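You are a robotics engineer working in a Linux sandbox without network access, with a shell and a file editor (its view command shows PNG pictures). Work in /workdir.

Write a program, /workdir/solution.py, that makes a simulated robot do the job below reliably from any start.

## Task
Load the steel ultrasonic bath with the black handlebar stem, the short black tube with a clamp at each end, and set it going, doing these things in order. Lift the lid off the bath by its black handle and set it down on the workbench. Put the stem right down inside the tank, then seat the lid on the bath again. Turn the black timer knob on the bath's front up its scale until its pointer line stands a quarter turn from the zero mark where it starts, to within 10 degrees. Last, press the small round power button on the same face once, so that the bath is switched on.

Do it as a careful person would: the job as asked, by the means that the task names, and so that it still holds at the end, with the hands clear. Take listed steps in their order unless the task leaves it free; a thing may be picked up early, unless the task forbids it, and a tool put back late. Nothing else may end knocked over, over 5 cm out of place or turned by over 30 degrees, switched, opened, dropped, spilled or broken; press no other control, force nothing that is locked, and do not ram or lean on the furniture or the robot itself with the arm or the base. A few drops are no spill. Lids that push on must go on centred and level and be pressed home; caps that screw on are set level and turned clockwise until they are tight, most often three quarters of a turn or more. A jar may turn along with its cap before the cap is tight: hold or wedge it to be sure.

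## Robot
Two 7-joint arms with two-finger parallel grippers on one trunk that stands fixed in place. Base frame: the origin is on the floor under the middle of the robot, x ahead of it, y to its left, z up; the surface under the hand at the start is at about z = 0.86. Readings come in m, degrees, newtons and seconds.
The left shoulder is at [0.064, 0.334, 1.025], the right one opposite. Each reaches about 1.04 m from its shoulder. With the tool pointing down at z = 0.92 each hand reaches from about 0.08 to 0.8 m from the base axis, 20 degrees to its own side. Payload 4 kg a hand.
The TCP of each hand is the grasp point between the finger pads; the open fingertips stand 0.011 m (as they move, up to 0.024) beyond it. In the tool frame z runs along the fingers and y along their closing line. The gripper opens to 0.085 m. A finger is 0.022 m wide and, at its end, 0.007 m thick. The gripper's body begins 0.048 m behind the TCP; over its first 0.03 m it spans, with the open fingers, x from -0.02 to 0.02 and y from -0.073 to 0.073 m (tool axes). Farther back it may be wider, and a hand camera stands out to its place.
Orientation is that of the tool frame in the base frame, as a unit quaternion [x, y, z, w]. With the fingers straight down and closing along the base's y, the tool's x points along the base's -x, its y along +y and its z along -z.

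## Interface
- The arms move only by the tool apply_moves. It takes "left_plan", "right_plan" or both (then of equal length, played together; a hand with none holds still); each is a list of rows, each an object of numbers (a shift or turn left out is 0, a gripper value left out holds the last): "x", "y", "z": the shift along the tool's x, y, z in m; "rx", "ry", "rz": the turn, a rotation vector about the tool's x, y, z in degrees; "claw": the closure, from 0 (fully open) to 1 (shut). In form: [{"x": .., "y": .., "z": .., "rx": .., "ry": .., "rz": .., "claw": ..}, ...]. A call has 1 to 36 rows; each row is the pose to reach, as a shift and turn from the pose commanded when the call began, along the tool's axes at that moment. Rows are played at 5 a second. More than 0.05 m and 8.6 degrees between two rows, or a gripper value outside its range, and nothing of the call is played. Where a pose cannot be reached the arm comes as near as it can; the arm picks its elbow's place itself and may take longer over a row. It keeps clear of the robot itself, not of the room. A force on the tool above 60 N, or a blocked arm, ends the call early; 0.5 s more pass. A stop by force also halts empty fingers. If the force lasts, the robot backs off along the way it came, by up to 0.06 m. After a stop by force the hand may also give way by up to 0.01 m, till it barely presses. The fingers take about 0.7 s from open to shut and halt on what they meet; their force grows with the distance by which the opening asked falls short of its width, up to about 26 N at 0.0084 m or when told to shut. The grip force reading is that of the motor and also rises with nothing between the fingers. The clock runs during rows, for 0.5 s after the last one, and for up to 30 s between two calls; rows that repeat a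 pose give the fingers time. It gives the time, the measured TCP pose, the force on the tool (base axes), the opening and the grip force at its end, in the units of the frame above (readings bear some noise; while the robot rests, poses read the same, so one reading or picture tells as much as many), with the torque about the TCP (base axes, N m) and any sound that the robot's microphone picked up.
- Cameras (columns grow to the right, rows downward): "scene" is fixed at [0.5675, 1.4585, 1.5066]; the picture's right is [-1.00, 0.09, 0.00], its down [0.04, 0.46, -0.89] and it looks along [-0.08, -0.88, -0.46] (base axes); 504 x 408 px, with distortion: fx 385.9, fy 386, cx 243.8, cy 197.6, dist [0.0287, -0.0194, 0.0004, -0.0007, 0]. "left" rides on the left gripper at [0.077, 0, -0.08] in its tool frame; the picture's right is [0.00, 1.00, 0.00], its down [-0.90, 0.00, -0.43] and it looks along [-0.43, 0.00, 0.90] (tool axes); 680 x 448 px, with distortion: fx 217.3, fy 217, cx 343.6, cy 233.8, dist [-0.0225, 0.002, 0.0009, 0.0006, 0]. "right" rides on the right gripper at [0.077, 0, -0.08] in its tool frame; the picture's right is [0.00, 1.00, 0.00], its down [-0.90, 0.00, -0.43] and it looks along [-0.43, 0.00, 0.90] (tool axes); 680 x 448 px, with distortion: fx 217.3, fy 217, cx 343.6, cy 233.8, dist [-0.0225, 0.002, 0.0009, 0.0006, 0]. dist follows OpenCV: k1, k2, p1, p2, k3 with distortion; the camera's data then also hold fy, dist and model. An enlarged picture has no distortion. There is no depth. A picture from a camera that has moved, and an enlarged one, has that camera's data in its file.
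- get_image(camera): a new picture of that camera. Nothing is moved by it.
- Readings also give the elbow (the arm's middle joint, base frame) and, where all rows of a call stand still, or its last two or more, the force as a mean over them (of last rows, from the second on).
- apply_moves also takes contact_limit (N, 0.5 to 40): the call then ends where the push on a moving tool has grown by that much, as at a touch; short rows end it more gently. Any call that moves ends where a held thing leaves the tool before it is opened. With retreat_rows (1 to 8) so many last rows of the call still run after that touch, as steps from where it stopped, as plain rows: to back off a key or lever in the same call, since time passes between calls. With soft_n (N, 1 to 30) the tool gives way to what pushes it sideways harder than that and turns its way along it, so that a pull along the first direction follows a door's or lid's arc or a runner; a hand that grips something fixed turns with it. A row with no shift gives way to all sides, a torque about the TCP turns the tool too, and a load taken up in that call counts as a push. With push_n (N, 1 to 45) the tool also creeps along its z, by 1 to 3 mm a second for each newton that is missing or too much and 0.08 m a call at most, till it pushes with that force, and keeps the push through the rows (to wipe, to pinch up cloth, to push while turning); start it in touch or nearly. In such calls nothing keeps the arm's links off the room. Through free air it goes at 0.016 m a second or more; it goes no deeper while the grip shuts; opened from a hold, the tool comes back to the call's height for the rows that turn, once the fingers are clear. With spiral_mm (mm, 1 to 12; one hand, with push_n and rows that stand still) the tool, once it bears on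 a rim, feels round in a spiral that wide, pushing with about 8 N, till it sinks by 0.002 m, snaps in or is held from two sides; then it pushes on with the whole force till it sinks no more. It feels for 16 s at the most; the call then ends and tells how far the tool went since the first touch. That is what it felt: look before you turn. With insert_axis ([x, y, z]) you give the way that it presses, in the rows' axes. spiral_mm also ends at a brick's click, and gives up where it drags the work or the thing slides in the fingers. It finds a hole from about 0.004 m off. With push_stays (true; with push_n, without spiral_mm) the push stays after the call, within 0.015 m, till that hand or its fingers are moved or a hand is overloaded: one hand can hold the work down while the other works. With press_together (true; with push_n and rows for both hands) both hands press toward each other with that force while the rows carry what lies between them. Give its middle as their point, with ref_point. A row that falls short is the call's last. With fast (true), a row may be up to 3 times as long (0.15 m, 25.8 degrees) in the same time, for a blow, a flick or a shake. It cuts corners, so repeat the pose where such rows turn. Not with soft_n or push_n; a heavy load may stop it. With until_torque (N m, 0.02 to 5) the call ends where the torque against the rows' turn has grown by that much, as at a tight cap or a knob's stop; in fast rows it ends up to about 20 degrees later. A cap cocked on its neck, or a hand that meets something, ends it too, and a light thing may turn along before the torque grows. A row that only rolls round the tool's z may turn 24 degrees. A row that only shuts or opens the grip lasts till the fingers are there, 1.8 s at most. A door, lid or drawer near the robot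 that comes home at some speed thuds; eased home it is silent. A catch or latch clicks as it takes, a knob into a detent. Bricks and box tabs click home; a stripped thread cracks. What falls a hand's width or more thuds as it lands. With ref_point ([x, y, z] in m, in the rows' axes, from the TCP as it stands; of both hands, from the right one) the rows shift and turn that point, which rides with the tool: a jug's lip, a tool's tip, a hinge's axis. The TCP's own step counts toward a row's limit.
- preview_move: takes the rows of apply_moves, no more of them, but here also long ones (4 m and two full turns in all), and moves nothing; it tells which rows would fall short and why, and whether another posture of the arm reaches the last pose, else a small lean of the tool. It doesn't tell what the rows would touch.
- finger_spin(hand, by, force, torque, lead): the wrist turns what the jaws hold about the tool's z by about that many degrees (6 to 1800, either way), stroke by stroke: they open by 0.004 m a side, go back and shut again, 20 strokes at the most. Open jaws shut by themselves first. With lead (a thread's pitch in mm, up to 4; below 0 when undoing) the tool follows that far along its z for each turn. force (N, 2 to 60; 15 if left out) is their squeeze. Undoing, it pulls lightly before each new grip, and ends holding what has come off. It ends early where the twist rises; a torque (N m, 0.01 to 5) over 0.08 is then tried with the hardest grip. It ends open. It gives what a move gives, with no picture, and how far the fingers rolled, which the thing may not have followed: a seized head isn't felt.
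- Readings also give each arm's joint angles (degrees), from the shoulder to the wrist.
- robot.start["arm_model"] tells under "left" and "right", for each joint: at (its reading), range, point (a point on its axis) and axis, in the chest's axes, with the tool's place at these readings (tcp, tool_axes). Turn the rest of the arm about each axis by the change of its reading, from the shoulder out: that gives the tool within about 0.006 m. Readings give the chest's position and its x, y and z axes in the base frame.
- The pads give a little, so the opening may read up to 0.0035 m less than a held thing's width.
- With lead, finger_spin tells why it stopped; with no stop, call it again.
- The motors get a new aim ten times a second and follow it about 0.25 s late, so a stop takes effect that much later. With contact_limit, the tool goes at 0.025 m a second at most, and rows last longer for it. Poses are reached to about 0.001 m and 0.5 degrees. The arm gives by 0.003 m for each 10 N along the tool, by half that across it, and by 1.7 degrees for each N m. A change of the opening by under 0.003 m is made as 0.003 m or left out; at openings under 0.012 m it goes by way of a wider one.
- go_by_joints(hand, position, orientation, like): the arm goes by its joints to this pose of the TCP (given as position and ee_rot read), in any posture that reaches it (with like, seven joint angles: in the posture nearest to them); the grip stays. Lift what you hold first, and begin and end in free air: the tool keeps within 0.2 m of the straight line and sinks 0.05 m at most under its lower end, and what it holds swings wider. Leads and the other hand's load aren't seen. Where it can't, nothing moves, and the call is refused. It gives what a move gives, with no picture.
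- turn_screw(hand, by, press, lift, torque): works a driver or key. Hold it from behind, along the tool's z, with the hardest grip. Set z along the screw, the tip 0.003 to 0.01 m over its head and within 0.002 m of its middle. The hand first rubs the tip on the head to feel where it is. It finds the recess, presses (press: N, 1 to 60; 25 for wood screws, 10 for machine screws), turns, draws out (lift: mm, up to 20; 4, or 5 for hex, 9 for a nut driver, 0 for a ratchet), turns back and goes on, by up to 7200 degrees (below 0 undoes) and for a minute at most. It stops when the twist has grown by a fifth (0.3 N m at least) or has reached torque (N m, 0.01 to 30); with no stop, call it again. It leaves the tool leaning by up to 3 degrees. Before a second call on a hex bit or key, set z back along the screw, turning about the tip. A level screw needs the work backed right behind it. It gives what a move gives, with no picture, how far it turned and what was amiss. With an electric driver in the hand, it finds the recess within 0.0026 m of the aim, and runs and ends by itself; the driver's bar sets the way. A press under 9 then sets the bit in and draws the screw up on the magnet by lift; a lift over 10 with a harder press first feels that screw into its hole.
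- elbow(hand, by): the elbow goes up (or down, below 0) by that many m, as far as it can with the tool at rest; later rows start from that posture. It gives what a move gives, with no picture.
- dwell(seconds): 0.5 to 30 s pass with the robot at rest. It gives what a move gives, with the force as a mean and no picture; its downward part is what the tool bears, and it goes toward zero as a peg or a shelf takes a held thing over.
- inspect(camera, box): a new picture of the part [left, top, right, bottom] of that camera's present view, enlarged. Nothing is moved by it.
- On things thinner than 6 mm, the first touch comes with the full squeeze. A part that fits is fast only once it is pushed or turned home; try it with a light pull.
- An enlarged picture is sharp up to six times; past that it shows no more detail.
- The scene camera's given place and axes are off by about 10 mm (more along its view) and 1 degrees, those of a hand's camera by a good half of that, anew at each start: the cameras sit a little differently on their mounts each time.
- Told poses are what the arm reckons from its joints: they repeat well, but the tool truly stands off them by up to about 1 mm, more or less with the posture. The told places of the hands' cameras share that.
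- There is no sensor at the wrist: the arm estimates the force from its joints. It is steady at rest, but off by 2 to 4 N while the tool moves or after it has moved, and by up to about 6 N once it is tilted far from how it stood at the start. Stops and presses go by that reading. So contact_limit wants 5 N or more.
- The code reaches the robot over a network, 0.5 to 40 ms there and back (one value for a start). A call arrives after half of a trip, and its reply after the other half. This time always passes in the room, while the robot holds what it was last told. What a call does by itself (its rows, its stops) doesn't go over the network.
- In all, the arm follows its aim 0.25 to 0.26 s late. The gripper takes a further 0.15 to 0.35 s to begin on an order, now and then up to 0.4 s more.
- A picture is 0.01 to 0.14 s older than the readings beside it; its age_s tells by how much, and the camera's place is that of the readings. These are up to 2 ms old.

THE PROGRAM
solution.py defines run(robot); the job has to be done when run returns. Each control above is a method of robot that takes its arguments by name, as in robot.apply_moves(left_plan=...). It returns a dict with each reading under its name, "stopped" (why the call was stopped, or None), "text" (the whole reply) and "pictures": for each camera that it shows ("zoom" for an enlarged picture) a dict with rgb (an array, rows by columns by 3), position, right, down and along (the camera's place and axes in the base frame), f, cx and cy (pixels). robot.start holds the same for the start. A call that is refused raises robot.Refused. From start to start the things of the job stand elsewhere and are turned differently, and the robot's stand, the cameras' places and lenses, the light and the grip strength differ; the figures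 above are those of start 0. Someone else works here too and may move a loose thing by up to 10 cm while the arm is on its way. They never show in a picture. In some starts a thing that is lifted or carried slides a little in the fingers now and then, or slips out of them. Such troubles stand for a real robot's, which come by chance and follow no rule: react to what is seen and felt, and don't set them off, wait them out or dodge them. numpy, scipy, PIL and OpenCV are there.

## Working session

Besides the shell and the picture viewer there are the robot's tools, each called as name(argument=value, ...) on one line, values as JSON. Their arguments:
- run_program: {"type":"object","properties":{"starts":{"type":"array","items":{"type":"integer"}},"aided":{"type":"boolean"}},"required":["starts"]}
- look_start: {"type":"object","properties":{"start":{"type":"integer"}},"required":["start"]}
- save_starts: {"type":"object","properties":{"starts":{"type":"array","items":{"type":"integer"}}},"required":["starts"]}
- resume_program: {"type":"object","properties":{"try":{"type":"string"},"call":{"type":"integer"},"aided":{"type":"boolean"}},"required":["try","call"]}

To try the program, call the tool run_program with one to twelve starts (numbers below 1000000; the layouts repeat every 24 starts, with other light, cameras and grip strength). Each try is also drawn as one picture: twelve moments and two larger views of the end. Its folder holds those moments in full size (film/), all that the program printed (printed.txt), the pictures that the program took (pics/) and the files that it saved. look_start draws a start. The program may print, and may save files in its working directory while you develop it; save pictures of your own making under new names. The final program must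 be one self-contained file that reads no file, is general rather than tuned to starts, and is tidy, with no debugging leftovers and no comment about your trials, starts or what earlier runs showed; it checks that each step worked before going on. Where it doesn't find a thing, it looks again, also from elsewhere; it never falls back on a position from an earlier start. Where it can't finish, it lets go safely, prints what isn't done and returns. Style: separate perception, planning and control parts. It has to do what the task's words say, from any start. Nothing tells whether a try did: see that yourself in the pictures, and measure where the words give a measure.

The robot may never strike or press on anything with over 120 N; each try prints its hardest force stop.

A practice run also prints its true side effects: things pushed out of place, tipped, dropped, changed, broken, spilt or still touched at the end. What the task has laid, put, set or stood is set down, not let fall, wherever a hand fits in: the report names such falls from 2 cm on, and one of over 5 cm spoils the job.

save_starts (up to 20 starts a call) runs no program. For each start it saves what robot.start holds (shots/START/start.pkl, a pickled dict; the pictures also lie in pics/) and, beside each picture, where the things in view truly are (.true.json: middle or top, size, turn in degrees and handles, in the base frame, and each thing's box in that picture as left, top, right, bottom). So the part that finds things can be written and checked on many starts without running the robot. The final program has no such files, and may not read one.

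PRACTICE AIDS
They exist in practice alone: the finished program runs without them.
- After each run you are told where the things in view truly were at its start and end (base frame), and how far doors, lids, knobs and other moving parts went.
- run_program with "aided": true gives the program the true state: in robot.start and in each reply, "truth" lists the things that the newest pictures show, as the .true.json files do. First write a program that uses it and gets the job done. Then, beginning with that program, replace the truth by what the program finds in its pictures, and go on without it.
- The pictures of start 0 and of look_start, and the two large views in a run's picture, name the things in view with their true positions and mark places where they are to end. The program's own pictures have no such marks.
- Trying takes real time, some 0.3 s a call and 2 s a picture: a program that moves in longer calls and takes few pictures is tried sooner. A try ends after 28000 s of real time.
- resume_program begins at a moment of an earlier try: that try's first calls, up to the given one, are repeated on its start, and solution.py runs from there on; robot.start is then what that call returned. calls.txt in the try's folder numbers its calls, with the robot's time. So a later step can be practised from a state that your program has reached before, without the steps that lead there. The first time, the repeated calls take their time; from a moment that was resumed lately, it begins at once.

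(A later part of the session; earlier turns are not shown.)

```bash
cd /workdir && cat src/60_kin.py src/65_plan.py
```

```text
# =============================================================================
# Planning: the arm
# =============================================================================

DOWN = turn(Y, 180.0)


def tool_attitude(heading, lean, roll):
    """Fingers down, leaning forward along the heading; with no roll the camera is behind and below."""
    return turn(Z, heading) @ turn(Y, 180.0 - np.asarray(lean, float)) @ turn(Z, roll)


def backed(T, distance):
    return T @ shift(z=-distance)


class Chain:
    """One arm's kinematics, for many postures at once. Joint angles are in radians."""

    LONGEST_STRETCH = 0.724  # from shoulder to wrist, with the elbow still a little bent

    def __init__(self, model, chest):
        self.reference = np.radians(model["at"])
        self.limits = np.radians(model["range"])
        self.points = place(chest, model["point"])
        self.axes = unit(np.array(model["axis"]) @ chest[:3, :3].T)
        u, _, vt = np.linalg.svd(np.transpose(model["tool_axes"]))
        self.tool = chest @ pose(model["tcp"], u @ vt)
        self.shoulder = np.array([*self.points[0, :2], self.points[1, 2]])

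    def forward(self, q):
        """Tool poses, and each joint's point and axis."""
        R, t = np.tile(np.eye(3), (len(q), 1, 1)), np.zeros((len(q), 3))
        points, axes = [], []
        for point, axis, angle in zip(self.points, self.axes, (q - self.reference).T):
            points.append(R @ point + t)
            axes.append(R @ axis)
            K = np.cross(np.eye(3), axis)
            R = R @ (np.eye(3) + np.sin(angle)[:, None, None] * K + (1 - np.cos(angle))[:, None, None] * (K @ K))
            t = points[-1] - R @ point
        return pose(t, R) @ self.tool, np.stack(points, 1), np.stack(axes, 1)

    def solve(self, q, goal, rounds):
        """Damped steps towards the goal. Gives the postures, what is left of the error, and the elbows."""
        for _ in range(rounds + 1):
            T, points, axes = self.forward(q)
            error = np.c_[origin(goal) - origin(T), 0.3 * rotation_vector(goal @ inverse(T))]
            J = np.concatenate([np.cross(axes, origin(T)[:, None] - points), 0.3 * axes], -1)
            step = (J @ np.linalg.solve(np.swapaxes(J, 1, 2) @ J + 1e-4 * np.eye(6), error[..., None]))[..., 0]
            step *= np.minimum(1, 0.4 / (np.abs(step).max(1, keepdims=True) + 1e-9))
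            q = np.clip(q + step, *self.limits.T)
        return q, np.linalg.norm(error, axis=1), points[:, 3]

    def track(self, q, path, distance):
        """The least freedom, in degrees, that each posture keeps while the tool follows the path.

        It is bounded by the joints' limits, the elbow's room and the forearm's distance from things.
        """
        freedom = np.full(len(q), 90.0)
        side = np.sign(self.shoulder[1])
        for goal in path:
            q, error, elbow = self.solve(q, goal, 3)
            to_limit = np.degrees(np.minimum(q - self.limits[:, 0], self.limits[:, 1] - q)).min(1)
            forearm = np.linspace(origin(backed(goal, WRIST_TO_TCP)), elbow, 6)
            room = 300 * np.min([elbow[:, 2] - self.shoulder[2] - 0.1, side * elbow[:, 1] + 0.02,
                                 distance(forearm).min(0) - 0.04], axis=0)
            freedom = np.minimum(freedom, np.minimum(to_limit, room) - 5000 * np.maximum(error - 0.002, 0))
        return freedom

    def postures_for(self, waypoints, present, distance):
        """Postures in which the arm can begin a path, each with its merit, the best first."""
        path = densify(waypoints, 0.04, 10.0)
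        wrist = origin(backed(path[0], WRIST_TO_TCP))
        towards = np.sign(self.axes[0, 2]) * np.radians(bearing(wrist - self.shoulder))
        seeds = [(towards + swivel, 0.5, swivel, 1.3, forearm, bend, roll)
                 for swivel, (forearm, bend), roll in product(
                     (0, -0.5, 0.5, -1.1, 1.1), ((0, 1.1), (-2, -0.8), (2, -0.8)), (-2, 0, 2))]
        q, error, _ = self.solve(np.vstack([present, seeds]), path[0], 25)
        q = q[error < 0.002]
        if not len(q):
            return []
        freedom = self.track(q, path, distance)
        merit = (np.minimum(freedom, 20) - 0.02 * np.degrees(np.abs(q - present)).max(1)
                 - 0.03 * np.degrees(np.abs(q[:, 2]) + np.abs(q[:, 4])))
        postures = []
        for i in np.argsort(-merit):
            if freedom[i] > 1 and all(np.abs(q[i] - other).max() > 0.3 for other, _ in postures):
                postures.append((q[i], float(merit[i])))
        return postures

    def stretch(self, T):
        """By how much the wrist of each tool pose lies beyond the arm's comfortable reach."""
        return np.linalg.norm(origin(backed(T, WRIST_TO_TCP)) - self.shoulder, axis=-1) - self.LONGEST_STRETCH

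    def within_reach(self, T):
        """The tool pose, drawn towards the shoulder on its level as far as the reach needs."""
        wrist = origin(backed(T, WRIST_TO_TCP)) - self.shoulder
        allowed = np.sqrt(max((self.LONGEST_STRETCH - 0.005) ** 2 - wrist[2] ** 2, 0.01))
        return pose(-max(np.hypot(*wrist[:2]) - allowed, 0) * unit(wrist * (1, 1, 0))) @ T


# =============================================================================
# Planning: ways of the hand
# =============================================================================

TRAVEL_HEIGHT = 0.33  # over the bench
HANDLE_OPENING, KNOB_OPENING = 0.024, 0.036
RELEASE_PLAY = 0.006  # by how much the fingers open in the tank

# A way begins at travelling height. Its merit counts in degrees of joint freedom.
Way = namedtuple("Way", "waypoints merit detail")


class World:
    """What is known of the bench and of the things on it."""

    CLUTTER_DOUBT = 0.008

    def __init__(self, room, bath):
        self.room, self.bench, self.bath = room, room.bench, bath
        self.lid, self.stem = self.seat, None
        self.blocked = []  # spots where something was in the way of the lid
        room.leave_out(bath, (*-BATH_HALF - 0.03, -1), (*BATH_HALF + 0.03, 1))
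        self.clutter = room.clutter_distance()

    @property
    def seat(self):
        return raised(self.bath, BATH_TOP)

    def note_stem(self, found):
        if self.stem is None:
            self.room.leave_out(found.pose, (-0.085, -0.028, -1), (0.085, 0.028, 0.07))
            self.clutter = self.room.clutter_distance()
        self.stem = Stem(found.pose, found.shape)

    def distance(self, points):
        """From the bench, the bath and everything else that stays where it is."""
        return np.min([points[..., 2] - self.bench, housing_distance(place(inverse(self.bath), points)),
                       self.clutter(points) - self.CLUTTER_DOUBT], axis=0)

    def clearance(self, poses, points):
        """The least distance of the points from those things, for each pose."""
        return self.distance(place(np.asarray(poses), points)).min(-1)

    def at_travel_height(self, T):
        return raised(T, max(self.bench + TRAVEL_HEIGHT - T[2, 3], 0.0))


def choose(chain, world, present, ways, most=12):
    """The most promising of the ways that the arm can follow, each with a posture, the best first."""
    options = []
    for way in sorted(ways, key=lambda way: -way.merit)[:4 * most]:
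        postures = chain.postures_for(way.waypoints, present, world.distance)
        options += [(way.merit + merit, way, posture) for posture, merit in postures[:2]]
        if len(options) >= most:
            break
    return [option[1:] for option in sorted(options, key=lambda option: -option[0])]


def settle(misses, start):
    """The values near the start for which the misses are least."""
    return least_squares(misses, start, x_scale=0.01, max_nfev=40).x


def shortfall(distances, wanted):
    return np.maximum(wanted - distances, 0)


def survey_stations(chain, bench, knob):
    """Poses that show the bench before and beside the knob from all round, with the camera turned anew each time."""
    stations = ((-0.30, -0.16, 0.36, 10, 40), (-0.33, 0.02, 0.33, 0, 90), (-0.28, 0.24, 0.33, 10, 60),
                (-0.25, 0.40, 0.33, 10, 90), (-0.10, 0.34, 0.32, 14, 130), (-0.14, 0.10, 0.33, 15, 175),
                (-0.12, -0.04, 0.33, 15, 215), (-0.13, -0.20, 0.33, 15, 270))
    poses = []
    for ahead, aside, height, lean, roll in stations:
        position = np.array([np.clip(knob[0] + ahead, 0.3, 0.58), knob[1] + aside, bench + height])
        poses.append(chain.within_reach(pose(position) @ tool_attitude(bearing(position - chain.shoulder), lean, roll)))
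    return poses


def ways_to_view(chain, world, lens, present, eyes, targets):
    """Tool poses that put the camera at one of the eyes, with all targets in its picture."""
    heading = bearing(targets.mean(0) - chain.shoulder)
    attitudes = np.array([tool_attitude(heading, lean, roll)
                          for lean, roll in product((0, 15, 30, 45), range(0, 360, 20))])
    ways = []
    for rank, eye in enumerate(eyes):
        tools = pose(eye - place(attitudes, [lens.in_tool])[:, 0]) @ attitudes
        off_centre = lens.off_centre(tools, targets)
        hidden = np.mean(world.clutter(np.linspace(eye, targets, 30)[:-3]).min(0) < 0)
        fit = (off_centre < 1) & (chain.stretch(tools) < -0.005)
        for T, off in zip(tools[fit], off_centre[fit]):
            waypoints = [chain.within_reach(world.at_travel_height(T)), T]
            if world.clearance(densify(waypoints), hand_points(FULL_OPENING, 0.012)).min() > 0.02:
                ways.append(Way(waypoints, -10 * off - 0.03 * gap(present, T)[1] - 3 * rank - 30 * hidden, rank))
    return ways


# ----------------------------------------------------------------------------- the lid

LID_POINTS = level_grid(-LID_HALF, LID_HALF + 0.001, LID_HALF[1] / 4, 0.0).reshape(-1, 3) * (1.04, 1, 1)


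@lru_cache(maxsize=None)
def handle_grips():
    """Tool poses in the lid's frame that pinch its handle, as deep as the plate lets the fingers go."""
    fingers = np.vstack([hand_points(opening) for opening in (HANDLE_OPENING, 0.016, 0.008)])
    grips = []
    for across, lengthwise, flip in product((0, -10, 10, -20, 20, -28, 28, -36, 36), (0, -10, 10, -20, 20), (0, 180)):
        T = shift(z=HANDLE_HEIGHT) @ turn(X, across) @ turn(Y, lengthwise) @ DOWN @ turn(Z, flip)
        grips.append(backed(T, (place(T, fingers)[:, 2].min() - LID_THICKNESS - 0.0025) / T[2, 2]))
    return np.array(grips)


def parking_places(world, count=6):
    """Poses for the lid on bare parts of the bench, well away from the stem and near the bath."""
    spots = level_grid(world.room.low, world.room.high, 0.018, world.bench).reshape(-1, 3)
    bare = world.room.bare_distance()
    spots = spots[bare(spots) > LID_HALF[1] + 0.008]
    for blocked in world.blocked:
        spots = spots[np.linalg.norm(spots - blocked, axis=1) > 0.1]
    turns = np.arange(-75, 76, 15.0)
    places = (pose(spots)[:, None] @ turn(Z, yaw_of(world.bath) + turns)).reshape(-1, 4, 4)
    points = place(places, LID_POINTS)
    margin = np.minimum(bare(points), housing_distance(place(inverse(world.bath), points)) - 0.01).min(1)
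    from_stem = np.full(len(places), 1.0) if world.stem is None else box_distance(
        place(inverse(world.stem.pose), points), (-0.1, -0.02, -1), (0.075, 0.02, 1)).min(1)
    merit = (np.minimum(margin, 0.04) + 0.3 * np.minimum(from_stem, 0.08) - 0.0001 * np.tile(np.abs(turns), len(spots))
             - 0.03 * np.linalg.norm(origin(places) - origin(world.bath), axis=1))
    usable = (margin > 0.01) & (from_stem > 0.02)
    return best_distinct(places[usable], merit[usable], count, apart=0.05)


def lid_path(world, source, target):
    """The lid lifted, over the target and close to it, as low as the things between allow; and its clearance."""
    lowest = max(source[2, 3], target[2, 3]) + (0.03 if gap(source, target)[0] > 0.03 else 0.012)
    paths = []
    for extra in (0.0, 0.025, 0.05, 0.08):
        path = [raised(T, lowest + extra - T[2, 3]) for T in (source, target)] + [raised(target, 0.012)]
        clearance = world.clutter(place(densify(path, 0.02), LID_POINTS)).min()
        paths.append((min(clearance, 0.025) - 0.05 * extra, path))
    clearance, path = max(paths, key=lambda option: option[0])
    return path, clearance


def lid_waypoints(chain, world, source, path, target, grip):
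    """Over the handle, near it, on it; along the lid's path, on the target and back from it."""
    near = backed(source @ grip, 0.05)
    return [chain.within_reach(world.at_travel_height(near)), near,
            *(T @ grip for T in (source, *path, target)), backed(target @ grip, 0.05)]


def ways_for_lid(chain, world, source, targets):
    """Ways to carry the lid from the source to one of the targets, of which the first are the better."""
    ways = []
    grips = handle_grips()
    depth = -np.linalg.norm(origin(grips) - (0, 0, HANDLE_HEIGHT), axis=1)
    for rank, target in enumerate(targets):
        path, lid_clearance = lid_path(world, source, target)
        reachable = np.all([chain.stretch(T @ grips) < 0 for T in (source, *path)], axis=0)
        for i in sorted(np.flatnonzero(reachable), key=lambda i: -depth[i])[:8]:
            waypoints = lid_waypoints(chain, world, source, path, target, grips[i])
            clearance = world.clearance(densify(waypoints, 0.05, 15), hand_points(HANDLE_OPENING, 0.012)).min()
            if clearance > 0.002:
                ways.append(Way(waypoints, 1500 * depth[i] + 1000 * lid_clearance - 3 * rank, (path, target, grips[i])))
    return ways


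# ----------------------------------------------------------------------------- the stem

def stem_grip(pitch, flip):
    """The tool in the stem's frame, gripping it next to the steerer clamp and pointing towards the other end."""
    return backed(shift(x=-0.038) @ turn(Y, -pitch) @ DOWN @ turn(Z, flip), 0.008)


def ways_to_stem(chain, world, stem):
    """Over the stem, near it, on it."""
    ways = []
    for pitch, flip, play in product((25, 15, 35, 5, 45, -5), (0, 180), (0.025, 0.013)):
        grip, opening = stem_grip(pitch, flip), stem.shape.width + play
        on = stem.pose @ grip
        for near in (backed(on, 0.07), raised(on, 0.07)):
            waypoints = [chain.within_reach(world.at_travel_height(near)), near, on]
            points = place(densify(waypoints, 0.015), hand_points(opening, 0.008))
            clearance = min(world.clutter(points).min() - world.CLUTTER_DOUBT, 0.015,
                            housing_distance(place(inverse(world.bath), points)).min(),
                            lid_distance(place(inverse(world.lid), points)).min())
            near_robot = shortfall(points[..., 0].min(), 0.12)
            if clearance > -0.005:
                merit = 1500 * clearance - 0.25 * abs(pitch - 22) - 200 * near_robot + 200 * opening
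                ways.append(Way(waypoints, merit, (grip, opening)))
    return ways


class TankPlanner:
    """Plans how the held stem goes down into the tank. Its poses are those of the stem in the bath's frame."""

    def __init__(self, chain, world, grip):
        self.chain, self.world, self.grip = chain, world, grip
        self.points = world.stem.shape.points
        hand = hand_points(world.stem.shape.width + RELEASE_PLAY, 0.008)
        self.hand = place(grip, hand[hand[:, 2] > -0.18])

    def misses(self, T, hand_margin, stem_margin):
        """How far the hand and the stem are from keeping clear of the tank's walls, and the arm within reach."""
        off_floor = np.maximum(place(T, self.points), (-1, -1, TANK_FLOOR + 0.03))
        return np.r_[shortfall(housing_distance(place(T, self.hand)), hand_margin),
                     shortfall(housing_distance(off_floor), stem_margin),
                     4 * shortfall(-self.chain.stretch(self.world.bath @ T @ self.grip), 0.004)]

    def lowest(self, direction):
        """One end on the tank's floor, and the held end as deep as the hand can go."""
        def stem_at(values):
            x, y, yaw, slant, roll = values
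            T = shift(x, y) @ spin(10 * roll * X) @ turn(Z, direction) @ spin(10 * yaw * Z) @ spin(10 * slant * Y)
            return raised(T, TANK_FLOOR - place(T, self.points)[:, 2].min())

        def misses(values):
            T = stem_at(values)
            return np.r_[self.misses(T, 0.0045, 0.008), 0.08 * (T[2, 3] - TANK_FLOOR), 0.03 * values]

        return stem_at(settle(misses, np.array([0, 0, 0, 0.07, 0.02])))

    def next_above(self, T, margin):
        def stem_at(values):
            return pose(origin(T) + (*values[:2], 0.015)) @ spin(10 * values[2:]) @ pose(rotation=T[:3, :3])

        def misses(values):
            return np.r_[self.misses(stem_at(values), margin, margin + 0.003), 0.3 * values]

        return stem_at(settle(misses, np.zeros(5)))

    def ways(self):
        """Ways of the tool from over the bath down to where the stem is let go."""
        ways = []
        for direction in (0, 180):
            stems = [self.lowest(direction)]
            while place(stems[-1], self.points)[:, 2].min() < BATH_TOP + 0.025:
                stems.append(self.next_above(stems[-1], min(0.0045 + 0.002 * len(stems), 0.016)))
            if not any(self.misses(T, 0.002, 0.002)[:-1].any() for T in densify(stems, 0.004, 2.0)):
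                waypoints = self.world.bath @ np.array(stems[::-1]) @ self.grip
                gate = self.chain.within_reach(self.world.at_travel_height(raised(waypoints[0], 0.03)))
                ways.append(Way([gate, *waypoints], -500 * stems[0][2, 3], None))
        return ways


# ----------------------------------------------------------------------------- the knob and the button

def tip_pose(slope, roll, opening):
    """The tool in a frame on the bath's front, sloping down to it, its foremost fingertip edge at the origin."""
    T = turn(X, -90 - slope) @ turn(Z, 90 + roll)
    tips = place(T, rectangle((PAD_HALF_WIDTH, opening / 2 + 0.007), fingertip(opening)))
    return pose(-tips[tips[:, 1] > tips[:, 1].max() - 0.002].mean(0)) @ T


def front_clearance(world, tools, opening):
    """Clearance of the hand at the bath's front, but for the fingertips that are meant to be close to it."""
    points = hand_points(opening, 0.008)
    return world.clearance(tools, points[points[:, 2] < -0.012])


def way_to_front(chain, world, T, opening, up):
    """Down along the bath's front to a pose a little off T, as far out as the things there allow, and its clearance."""
    outward, best = -world.bath[:3, 1], (None, -1.0)
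    for out in (0.05, 0.03, 0.015):
        near = pose(min(out, 0.02) * outward + up) @ T
        over = pose(out * outward + up + 0.06 * Z) @ T
        waypoints = [chain.within_reach(world.at_travel_height(over)), over, near]
        clearance = min(front_clearance(world, densify(waypoints, 0.015), opening).min(), 0.02)
        if clearance > best[1]:
            best = waypoints, clearance
    return best


def on_knob(bath, grip, angles):
    """Tool poses on the knob, swung about its axis by these angles, clockwise as seen from the front."""
    return bath @ pose(KNOB) @ turn(Y, angles) @ grip


def ways_to_knob(chain, world, stroke):
    """Ways down to the knob that end with a stroke of at most this many degrees, the way its sign says."""
    angles = np.arange(-25.0, 35.1, 2.5)
    ways = []
    for slope, roll in ((40, 180), (46, 180), (51, 180), (45, 0), (53, 0), (60, 0)):
        grip = shift(y=-0.004) @ tip_pose(slope, roll, 2 * KNOB_RADIUS)
        clearance = front_clearance(world, on_knob(world.bath, grip, angles), KNOB_OPENING)
        spans = [(min(clearance[a:b + 1].min(), 0.008) * 3000 + 0.5 * min(angles[b] - angles[a], abs(stroke))
                  - 0.05 * abs(angles[a] + angles[b]), a, b) for a, b in combinations(range(len(angles)), 2)
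                 if min(10, abs(stroke)) <= angles[b] - angles[a] < abs(stroke) + 2.5]
        merit, a, b = max(spans)
        begin, end = (angles[a], angles[b]) if stroke > 0 else (angles[b], angles[a])
        start = on_knob(world.bath, grip, begin)
        radial = (world.bath @ turn(Y, begin))[:3, 2]
        waypoints, on_the_way = way_to_front(chain, world, start, KNOB_OPENING, 0.025 * radial)
        if min(clearance[a:b + 1].min(), on_the_way) > -0.002:
            ways.append(Way(waypoints + list(on_knob(world.bath, grip, np.linspace(begin, end, 4))),
                            merit + 1000 * min(on_the_way, 0.01) + 0.02 * roll, (grip, begin, end)))
    return ways


def ways_to_button(chain, world):
    """Ways that end with the shut fingertips on the button."""
    ways = []
    for slope, swing, roll in product((40, 50, 60), range(-30, 31, 10), (180, 0, 135, 225)):
        tip = turn(Y, swing) @ tip_pose(slope, roll, 0.0)
        T = world.bath @ pose(BUTTON - BUTTON_HEIGHT * Y) @ tip
        clearance = min(front_clearance(world, T, 0.0), 0.015)
        ways.append(Way([T], 2000 * clearance - 0.1 * abs(swing) - 0.1 * slope - 3 * (roll % 180 > 0), tip))
    complete = []
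    for way in sorted(ways, key=lambda way: -way.merit)[:10]:
        waypoints, clearance = way_to_front(chain, world, way.waypoints[0], 0.0, np.zeros(3))
        if clearance > -0.002:
            complete.append(Way(waypoints + way.waypoints, way.merit + 1000 * min(clearance, 0.015), way.detail))
    return complete
```

```bash
cd /workdir && cat src/70_arm.py src/75_hand.py src/78_scout.py src/80_job.py
```

```text
# =============================================================================
# Control
# =============================================================================

class Arm:
    """One arm with its gripper and camera."""

    MOST_ROWS = 36

    def __init__(self, robot, side):
        self.robot, self.side = robot, side
        self.reading = robot.start
        self.mount = Mount()
        chest = pose(robot.start["chest position"], np.transpose(robot.start["chest axes"]))
        self.chain = Chain(robot.start["arm_model"][side], chest)

    def _value(self, name):
        return np.array(self.reading[f"{self.side}_{name}"], float)

    @property
    def tool(self):
        return pose(self._value("position"), Rotation.from_quat(self._value("ee_rot")).as_matrix())

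    @property
    def joints(self):
        return np.radians(self._value("joint angles"))

    @property
    def opening(self):
        return float(self._value("width"))

    @property
    def force(self):
        return self._value("force")

    def view_of(self, picture):
        return View(picture, self.mount, self.tool, min(self.opening, FULL_OPENING))

    def look(self):
        return self.view_of(self.robot.get_image(camera=self.side)["pictures"][self.side])

    def look_closer(self, view, points):
        """An enlarged picture of the part of the present view that holds these points."""
        pixels = view.project(points)[0]
        middle = (pixels.min(0) + pixels.max(0)) / 2
        half = view.size / 2 * np.clip((np.ptp(pixels, axis=0) / view.size).max(), 0.17, 1.0)
        middle = np.clip(middle, half, view.size - half)
        box = [int(v) for v in (*(middle - half), *(middle + half))]
        return self.view_of(self.robot.inspect(camera=self.side, box=box)["pictures"]["zoom"])

    def wait(self, seconds=0.6):
        self.reading = self.robot.dwell(seconds=seconds)

    def _plan(self, steps, opening=None):
        """Rows for poses that are given relative to the tool."""
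        rows = [dict(zip(("x", "y", "z", "rx", "ry", "rz"), map(float, (*origin(T), *np.degrees(rotation_vector(T))))))
                for T in steps]
        if opening is not None:
            for row in rows:
                row["claw"] = float(np.clip(1 - opening / FULL_OPENING, 0, 1))
        return {f"{self.side}_plan": rows}

    def play(self, steps, opening=None, **options):
        """One call of rows. Gives the reason of a stop, or None."""
        try:
            self.reading = self.robot.apply_moves(**self._plan(steps, opening), **options)
        except self.robot.Refused as refusal:
            raise Trouble(f"a move was refused ({refusal})") from refusal
        return self.reading["stopped"]

    def set_opening(self, opening):
        if abs(opening - self.opening) > 0.002:
            self.play([np.eye(4)], opening)

    def pinch(self, least, most):
        """Shut the fingers on something whose width lies in this range."""
        self.set_opening(0.0)
        if not least < self.opening < most:
            raise Trouble(f"the fingers shut to {1000 * self.opening:.0f} mm")

    def move(self, *waypoints, step=0.03, angle=6.0, **options):
        """Straight legs through the waypoints. Gives the reason of a stop, or None."""
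        path = densify([self.tool, *waypoints], step, angle)[1:]
        while len(path):
            steps = inverse(self.tool) @ path[:self.MOST_ROWS]
            too_far = np.flatnonzero(gap(np.eye(4), steps)[1] > 120)
            count = too_far[0] if len(too_far) else len(steps)
            stop = self.play(steps[:count], **options)
            distance, degrees = gap(self.tool, path[count - 1])
            if stop or distance > 0.012 or degrees > 2.5:
                return stop or "the arm fell short"
            path = path[count:]
        return None

    def go(self, *waypoints, **options):
        """A move that has to arrive."""
        stop = self.move(*waypoints, **options)
        if stop:
            raise Trouble(stop)

    def go_exactly(self, *waypoints, **options):
        self.go(*waypoints, **options)
        for _ in range(2):
            distance, degrees = gap(self.tool, waypoints[-1])
            if distance > 0.0008 or degrees > 0.5:
                self.go(waypoints[-1])

    def travel(self, goal, posture):
        """Go to a pose by the joints, in about this posture. Tells whether the robot could."""
        try:
            self.reading = self.robot.go_by_joints(
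                hand=self.side, position=origin(goal).tolist(),
                orientation=Rotation.from_matrix(goal[:3, :3]).as_quat().tolist(),
                like=np.degrees(posture).tolist())
        except self.robot.Refused:
            return False
        if self.reading["stopped"]:
            raise Trouble(self.reading["stopped"])
        return True

    def travel_high(self, goal):
        """Travel to a pose high over the bench. Tells whether the arm got there."""
        postures = self.chain.postures_for([goal], self.joints, lambda points: points[..., 2] - BENCH_HEIGHT - 0.2)
        return any(self.travel(goal, posture) for posture, _ in postures[:3])

    def can_follow(self, waypoints):
        """Whether the robot says that it reaches all these poses from here."""
        reply = self.robot.preview_move(**self._plan(inverse(self.tool) @ np.array(waypoints)))
        return "every row is in reach" in reply["text"]


class Hand:
    """The working arm among the things on the bench. It keeps in mind how to get out again."""

    def __init__(self, arm, world):
        self.arm, self.world = arm, world
        self.way_out = []  # poses that lead back out of a tight place
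        self.way_back = None  # leads to where the held thing was taken from; its detail is the opening that lets go
        self.lost_at = None  # where a thing has slipped out of the fingers

    def withdraw(self):
        """Back out the way the hand came, and up to travelling height."""
        if len(self.way_out):
            self.arm.go(*self._rest_of(self.way_out), step=0.015, angle=4.0)
        self.way_out = []
        high = self.arm.chain.within_reach(self.world.at_travel_height(self.arm.tool))
        if gap(self.arm.tool, high)[0] > 0.02:
            self.arm.go(high)

    def _rest_of(self, waypoints):
        """The waypoints that still lie ahead of the tool."""
        legs = [gap(self.arm.tool, densify(leg, 0.002))[0].min() for leg in zip(waypoints[:-1], waypoints[1:])]
        return waypoints[1 + np.argmin(legs):]

    def begin(self, ways, purpose):
        """Travel to the beginning of the best way that the arm can follow."""
        self.withdraw()
        for way, posture in choose(self.arm.chain, self.world, self.arm.joints, ways):
            if self.arm.travel(way.waypoints[0], posture) and self.arm.can_follow(way.waypoints[1:]):
                return way
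        raise Trouble(f"the arm has no way to {purpose}")

    def feel_along(self, waypoints, near_enough, step=0.004, limit=8):
        """Follow the waypoints gently. Tells whether a touch near their end stopped the tool."""
        waypoints = [self.arm.tool, *waypoints]
        for _ in range(3):
            stop = self.arm.move(*self._rest_of(waypoints), step=step, angle=2.0, contact_limit=limit)
            if self.has_lost_its_load():
                raise Trouble("the held thing has slipped out")
            if not stop or gap(self.arm.tool, waypoints[-1])[0] < near_enough:
                return bool(stop)
        raise Trouble("something is in the way")

    def close_in(self, goal):
        """The last stretch towards a grip."""
        if self.feel_along([goal], 0.004):
            self.arm.go(backed(self.arm.tool, 0.0015))

    def take(self, near, on, widths, clear):
        """Grip a thing at the pose on. From the pose clear it could be lowered to its place again."""
        opening = self.arm.opening
        self.arm.go_exactly(pose((origin(near) - origin(on)) * 0.4) @ on)
        self.way_out = [on, near]
        self.close_in(on)
        try:
            self.arm.pinch(*widths)
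        except Trouble:
            self.arm.set_opening(opening)
            raise
        gate = self.arm.chain.within_reach(self.world.at_travel_height(clear))
        self.way_out, self.way_back = [on, clear], Way([gate, clear, on], 0, opening)

    def has_lost_its_load(self):
        return self.way_back is not None and self.arm.opening < 0.003

    def let_go(self, opening):
        self.way_back = None
        self.arm.set_opening(opening)

    def set_down(self, goal):
        """Lower what is held till it bears, let go and back off."""
        self.feel_along([raised(goal, -0.006)], 0.012, step=0.0015, limit=6)
        self.let_go(self.way_back.detail)
        self.way_out = [self.arm.tool, backed(self.arm.tool, 0.05)]

    def recover(self):
        """Lay back what is held and get clear."""
        if self.has_lost_its_load():
            self.way_back, self.lost_at = None, origin(self.arm.tool)
        if self.way_back is not None:
            _, clear, on = self.begin([self.way_back], "lay the thing back").waypoints
            self.arm.go(clear)
            self.arm.move(on, step=0.004, contact_limit=10)
            self.let_go(self.way_back.detail)
            self.way_out = [self.arm.tool, backed(self.arm.tool, 0.05)]
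        self.withdraw()

    def give_up(self):
        """With no way left: set what is held on what lies under it, and rise."""
        if self.way_back is not None and not self.has_lost_its_load():
            self.arm.move(raised(self.arm.tool, self.world.bench - self.arm.tool[2, 3]), step=0.004, contact_limit=8)
            self.let_go(self.way_back.detail)
        self.way_out, self.way_back = [], None
        self.arm.move(raised(self.arm.tool, 0.1), step=0.004, contact_limit=15)


# =============================================================================
# Looking about
# =============================================================================

def first_sight_of_bath(arms):
    def best_in(views):
        return best_of(search_bath([view], BENCH_HEIGHT, (0.35, -0.9), (1.0, 0.9)) for view in views)

    found = best_in(arm.look() for arm in arms)
    for aside, arm in product((0.3, 0.55, 0.15), arms):
        side = np.sign(arm.chain.shoulder[1])
        lookout = shift(0.35, side * aside, BENCH_HEIGHT + 0.36) @ tool_attitude(0, 40, side * 150)
        if found.score <= 0.84 and arm.travel_high(lookout):
            found = best_in([arm.look()])
    if found.score <= 0.84:
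        raise Trouble("the bath is nowhere to be seen")
    return found.pose


def locate_bath(views, bench, roughly):
    knob = place(roughly, [KNOB])[0]
    found = search_bath(views, bench, knob[:2] - 0.18, knob[:2] + 0.18)
    found = fit_edges(views, found.pose, lambda eye: bath_edges(eye, False), (0.008, 0.004, 0.002))
    if found.score < 0.45:
        raise Trouble("the bath is not where it seemed to be")
    return found.pose


def survey(arms, aside):
    """Choose the working arm, tune its camera and map the bench, from stations shifted aside by this much."""
    bath = first_sight_of_bath(arms)
    arm, idle = sorted(arms, key=lambda arm: np.linalg.norm(arm.chain.shoulder - origin(bath)))
    side = np.sign(idle.chain.shoulder[1])
    idle.travel_high(shift(0.3, side * 0.52, BENCH_HEIGHT + 0.36) @ tool_attitude(0, 0, -side * 60))
    stations = survey_stations(arm.chain, BENCH_HEIGHT, place(bath, [KNOB])[0] + aside * Y)
    views = [arm.look() for station in stations if arm.travel_high(station)]
    bench = calibrate(arm.mount, views)
    bath = locate_bath(views, bench, bath)
    room = Room(bench, (0.12, bath[1, 3] - 0.45), (1.0, bath[1, 3] + 0.7))
    for view in views:
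        room.add(view)
    world = World(room, bath)
    stem = search_stem(views, Surface(bath, 0.0), room.low, room.high)
    if stem.score > 0.55:
        world.note_stem(stem)
    return Scout(Hand(arm, world), Lens(views[-1], arm.tool))


class Scout:
    """Takes the hand's camera to where it sees what the job has to know."""

    def __init__(self, hand, lens):
        self.hand, self.arm, self.world, self.lens = hand, hand.arm, hand.world, lens

    def views(self, eyes, targets, count):
        """Pictures of the targets, each from another of the eyes, of which the first are the better."""
        eyes = list(eyes)
        for _ in range(count):
            ways = ways_to_view(self.arm.chain, self.world, self.lens, self.arm.tool, eyes, targets)
            way = next((way for way in ways if displacement(way.waypoints[-1], self.arm.tool, 0.1 * np.eye(3)) < 0.004), None)
            if way is None or self.arm.opening < FULL_OPENING - 0.003:
                self.hand.withdraw()
                self.arm.set_opening(FULL_OPENING)
                try:
                    way = self.hand.begin(ways, "look")
                except Trouble:
                    return
                self.arm.go(*way.waypoints[1:])
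            del eyes[way.detail]
            yield self.arm.look()

    def views_over(self, spot, count):
        """Pictures of a spot from straight above, or as nearly so as the arm can."""
        homeward = unit((self.arm.chain.shoulder - spot) * (1, 1, 0))
        eyes = [(*(spot + aside * homeward)[:2], self.world.bench + height)
                for aside, height in ((0.02, 0.36), (0.07, 0.38), (-0.06, 0.4), (0.14, 0.38), (0.22, 0.42))]
        return self.views(np.array(eyes), circle(spot, X, Y, 0.08, 8), count)

    def search_about(self, last_seen):
        """Pictures, each with the corners of the part to search: where a thing was last, then all over the bench."""
        likely = [spot for spot in (self.hand.lost_at, last_seen) if spot is not None]
        self.hand.lost_at = None
        elsewhere = [np.array([x, self.world.bath[1, 3] + aside, self.world.bench])
                     for aside, x in product((0.25, 0.0, 0.48, -0.24), (0.36, 0.58, 0.8))]
        if likely:
            elsewhere.sort(key=lambda spot: np.linalg.norm(spot - likely[0]))
        for spot, count in [(spot, 2) for spot in likely] + [(spot, 1) for spot in elsewhere]:
            spot = np.array([*spot[:2], min(spot[2], self.world.bench + BATH_TOP)])
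            for view in self.views_over(spot, count):
                yield view, spot[:2] - 0.25, spot[:2] + 0.25

    def find_bath(self):
        world = self.world
        self.hand.withdraw()
        self.arm.set_opening(FULL_OPENING)
        stations = survey_stations(self.arm.chain, world.bench, place(world.bath, [KNOB])[0])
        views = [self.arm.look() for station in stations[:3] + stations[5:] if self.arm.travel_high(station)]
        world.bath = locate_bath(views, world.bench, world.bath)

    def check_open_bath(self, view):
        bath = self.world.bath
        found = fit_edges([view], bath, lambda eye: bath_edges(eye, True), (0.008, 0.004, 0.002))
        if found.score < 0.35 or displacement(found.pose, bath, rectangle(TANK_HALF, 0.0)) > 0.0045:
            raise BathMoved("the tank is not where it was")

    def find_lid(self):
        world = self.world
        for view, low, high in self.search_about(origin(world.lid)):
            found = best_of(search_lid(view, Surface(world.bath, height), low, high) for height in (0.0, BATH_TOP))
            if found.score > 0.55:
                world.lid = found.pose
                return world.lid
        raise Trouble("the lid is nowhere to be seen")

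    def find_stem(self):
        world = self.world
        for view, low, high in self.search_about(None if world.stem is None else origin(world.stem.pose)):
            found = best_of(search_stem([view], Surface(world.bath, height), low, high)
                            for height in (0.0, TANK_FLOOR, BATH_TOP))
            if found.score > 0.62:
                world.note_stem(found)
                if lies_in_tank(found, world.bath):
                    self.check_open_bath(view)
                return world.stem
        raise Trouble("the stem is nowhere to be seen")

    def watch(self, name, expected, fit):
        """The pose of a thing close before the fingers, once two pictures agree that it lies still."""
        for look in range(5):
            found = fit(self.arm.look(), expected)
            if found.score < 0.55:
                break
            if look and gap(found.pose, expected)[0] < 0.001:
                return found.pose
            expected = found.pose
            self.arm.wait(0.8)
        raise Trouble(f"the {name} is no longer where it was")

    def watch_lid(self):
        self.world.lid = self.watch("lid", self.world.lid, lambda view, T: fit_edges(
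            [view], T, handle_edges, (0.008, 0.004, 0.002), (0, 1), 0.0015))

    def watch_stem(self):
        expected, shape = self.world.stem
        self.world.stem = Stem(self.watch("stem", expected, lambda view, T: fit_stem(
            [view], T, shape, tolerance=0.0015)), shape)

    def grip_on_stem(self, view, grip):
        """The tool in the held stem's frame: the given grip, unless the picture shows that the stem has slid."""
        shape = self.world.stem.shape
        found = fit_held_stem(view, self.arm.tool, grip, shape)
        if found.score < 0.55:
            raise Trouble("the stem does not sit well in the fingers")
        if displacement(found.pose, self.arm.tool @ inverse(grip), shape.points) < 0.006:
            return grip
        return inverse(found.pose) @ self.arm.tool

    def read_panel(self):
        """The angle of the knob's pointer, and whether the display is lit."""
        bath = self.world.bath
        eyes = place(bath, [(x, FRONT - out, height) for out, height in ((0.15, 0.15), (0.17, 0.22), (0.2, 0.31))
                            for x in (0.03, 0.1, -0.05)])
        panel = place(bath, on_front(DISPLAY[0] - 0.008, BUTTON[0] + 0.012, 0.005, 0.06))
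        for view in self.views(eyes, np.vstack([panel, place(bath, [KNOB])]), 3):
            close = self.arm.look_closer(view, panel)
            found = fit_edges([close], bath, lambda eye: bath_edges(eye, False), (0.006, 0.002, 0.001))
            angle = pointer_angle(close, found.pose)
            if found.score > 0.6 and displacement(found.pose, bath, [KNOB, BUTTON]) < 0.005 and angle is not None:
                return angle, display_is_lit(close, found.pose)
        raise BathMoved("the bath's panel cannot be read")


# =============================================================================
# The job
# =============================================================================

class Job:
    """The steps of the job: for each a look that tells whether it is done, and an act that does it."""

    TRIES = 6
    QUARTER_TURN = 90.0

    def __init__(self, scout):
        self.scout, self.hand, self.arm, self.world = scout, scout.hand, scout.arm, scout.world
        self.pointer = None
        self.presses = 0

    def steps(self):
        return ((self.lid_is_off, self.take_off_lid), (self.stem_is_in, self.load_stem),
                (self.lid_is_seated, self.seat_lid), (self.timer_is_set, self.turn_knob),
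                (self.bath_is_on, self.press_button))

    def achieve(self, is_done, act):
        """Look and act by turns till the look shows that the step is done. Tells whether it came to that."""
        bath_moved = False
        for tries_left in range(self.TRIES, -1, -1):
            try:
                if bath_moved:
                    self.scout.find_bath()
                    bath_moved = False
                if is_done():
                    return True
                if tries_left:
                    act()
            except Trouble as trouble:
                print(f"Trouble: {trouble}.")
                bath_moved = bath_moved or isinstance(trouble, BathMoved)
                self.get_clear()
        return False

    def get_clear(self):
        for _ in range(3):
            try:
                return self.hand.recover()
            except Trouble as trouble:
                print(f"Trouble in getting clear: {trouble}.")
        return self.hand.give_up()

    # ------------------------------------------------------------------------- the lid

    def lid_is_off(self):
        return self.scout.find_lid()[2, 3] < self.world.bench + 0.01

    def take_off_lid(self):
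        self.carry_lid(parking_places(self.world))

    def nearest_seat(self):
        seat = self.world.seat
        return seat @ turn(Z, 180 * round(wrap(yaw_of(self.world.lid) - yaw_of(seat)) / 180))

    def lid_is_seated(self):
        return displacement(self.scout.find_lid(), self.nearest_seat(), rectangle(LID_HALF, 0.0)) < 0.006

    def seat_lid(self):
        if self.world.lid[2, 3] > self.world.bench + 0.01:
            self.scout.find_bath()
        self.carry_lid([self.nearest_seat()])

    def carry_lid(self, targets):
        arm, hand, world = self.arm, self.hand, self.world
        hand.withdraw()
        arm.set_opening(HANDLE_OPENING)
        way = hand.begin(ways_for_lid(arm.chain, world, world.lid, targets), "carry the lid")
        arm.go(way.waypoints[1])
        self.scout.watch_lid()
        _, near, on, lifted, over, close, down, _ = lid_waypoints(arm.chain, world, world.lid, *way.detail)
        hand.take(near, on, (0.004, 0.012), lifted)
        arm.go(raised(arm.tool, 0.012), lifted, step=0.01)
        hand.way_out = [down, over]
        arm.go(over, step=0.02, angle=4.0)
        target = way.detail[1]
        try:
            arm.go(raised(down, min(0.06, over[2, 3] - down[2, 3])), step=0.02)
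            hand.feel_along([close], 0.0, step=0.005)
            arm.go_exactly(close)
            hand.set_down(down)
        except Trouble:
            world.blocked.append(origin(target))
            raise
        world.lid = target

    # ------------------------------------------------------------------------- the stem

    def stem_is_in(self):
        return lies_in_tank(self.scout.find_stem(), self.world.bath)

    def load_stem(self):
        arm, hand, world = self.arm, self.hand, self.world
        grip = self.pick_up_stem()
        for _ in range(3):
            way = hand.begin(TankPlanner(arm.chain, world, grip).ways(), "the tank")
            arm.go_exactly(way.waypoints[1])
            view = arm.look()
            self.scout.check_open_bath(view)
            planned, grip = grip, self.scout.grip_on_stem(view, grip)
            if grip is planned:
                break
        else:
            raise Trouble("the stem keeps sliding in the fingers")
        hand.way_out = way.waypoints[:0:-1]
        hand.feel_along([*way.waypoints[2:], raised(way.waypoints[-1], -0.002)], 0.012)
        hand.let_go(world.stem.shape.width + RELEASE_PLAY)
        arm.wait()
        world.stem = world.stem._replace(pose=raised(world.bath, TANK_FLOOR))

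    def pick_up_stem(self):
        """Lift the stem a little. Gives the tool in the stem's frame."""
        arm, hand, world = self.arm, self.hand, self.world
        way = hand.begin(ways_to_stem(arm.chain, world, world.stem), "the stem")
        grip, opening = way.detail
        arm.set_opening(opening)
        arm.go(way.waypoints[1])
        self.scout.watch_stem()
        on, width = world.stem.pose @ grip, world.stem.shape.width
        near = pose(origin(way.waypoints[1]) - origin(way.waypoints[2])) @ on
        hand.take(near, on, (width - 0.005, width + 0.005), raised(on, 0.12))
        arm.go(raised(on, 0.07), step=0.012)
        return self.scout.grip_on_stem(arm.look(), grip)

    # ------------------------------------------------------------------------- the knob and the button

    def timer_is_set(self):
        self.pointer, _ = self.scout.read_panel()
        return abs(self.pointer - self.QUARTER_TURN) < 5

    def turn_knob(self):
        arm, hand, world = self.arm, self.hand, self.world
        angle = self.QUARTER_TURN - self.pointer
        hand.withdraw()
        arm.set_opening(KNOB_OPENING)
        way = hand.begin(ways_to_knob(arm.chain, world, np.clip(angle, -45, 45)), "the knob")
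        grip, begin, end = way.detail
        strokes = int(np.ceil((abs(angle) - 2) / abs(end - begin)))
        swing = on_knob(world.bath, grip, begin + np.linspace(0, angle / strokes, 8))
        hand.way_out = way.waypoints[3:0:-1]
        arm.go_exactly(*way.waypoints[1:3], step=0.015)
        hand.close_in(swing[0])
        for _ in range(strokes):
            try:
                arm.pinch(0.015, 0.028)
                arm.go(*swing[1:], angle=3.0)
            finally:
                arm.set_opening(KNOB_OPENING)
            arm.go_exactly(*swing[-2::-1])

    def bath_is_on(self):
        return self.scout.read_panel()[1]

    def press_button(self):
        """One press. After one that did not take, the next goes a little deeper and harder."""
        arm, hand, world = self.arm, self.hand, self.world
        hand.withdraw()
        arm.set_opening(0.0)
        way = hand.begin(ways_to_button(arm.chain, world), "the button")
        inward, more = world.bath[:3, 1], min(self.presses, 2)
        ready = pose(-0.007 * inward) @ way.waypoints[-1]
        hand.way_out = way.waypoints[:0:-1]
        arm.go_exactly(*way.waypoints[1:3], ready, step=0.015)
        depth = 0.016 + 0.002 * more
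        depths = np.r_[np.linspace(0, depth, 17)[1:], depth - 0.005, depth - 0.01, depth - 0.015]
        self.presses += 1
        arm.play(inverse(arm.tool) @ pose(depths[:, None] * inward) @ ready, contact_limit=7 + 2 * more, retreat_rows=3)


STEP_NAMES = ("taking the lid off", "putting the stem into the tank", "seating the lid", "setting the timer",
              "switching the bath on")


def begin_job(robot):
    arms = [Arm(robot, side) for side in ("left", "right")]
    for aside in (0.0, 0.07, -0.07):
        try:
            return Job(survey(arms, aside))
        except Trouble as trouble:
            print(f"Trouble: {trouble}.")
    return None


def run(robot):
    job, done = begin_job(robot), 0
    if job is not None:
        for is_done, act in job.steps():
            if not job.achieve(is_done, act):
                break
            done += 1
        job.get_clear()
    print(f"Not done: {', '.join(STEP_NAMES[done:])}." if STEP_NAMES[done:] else "The job is done.")
```

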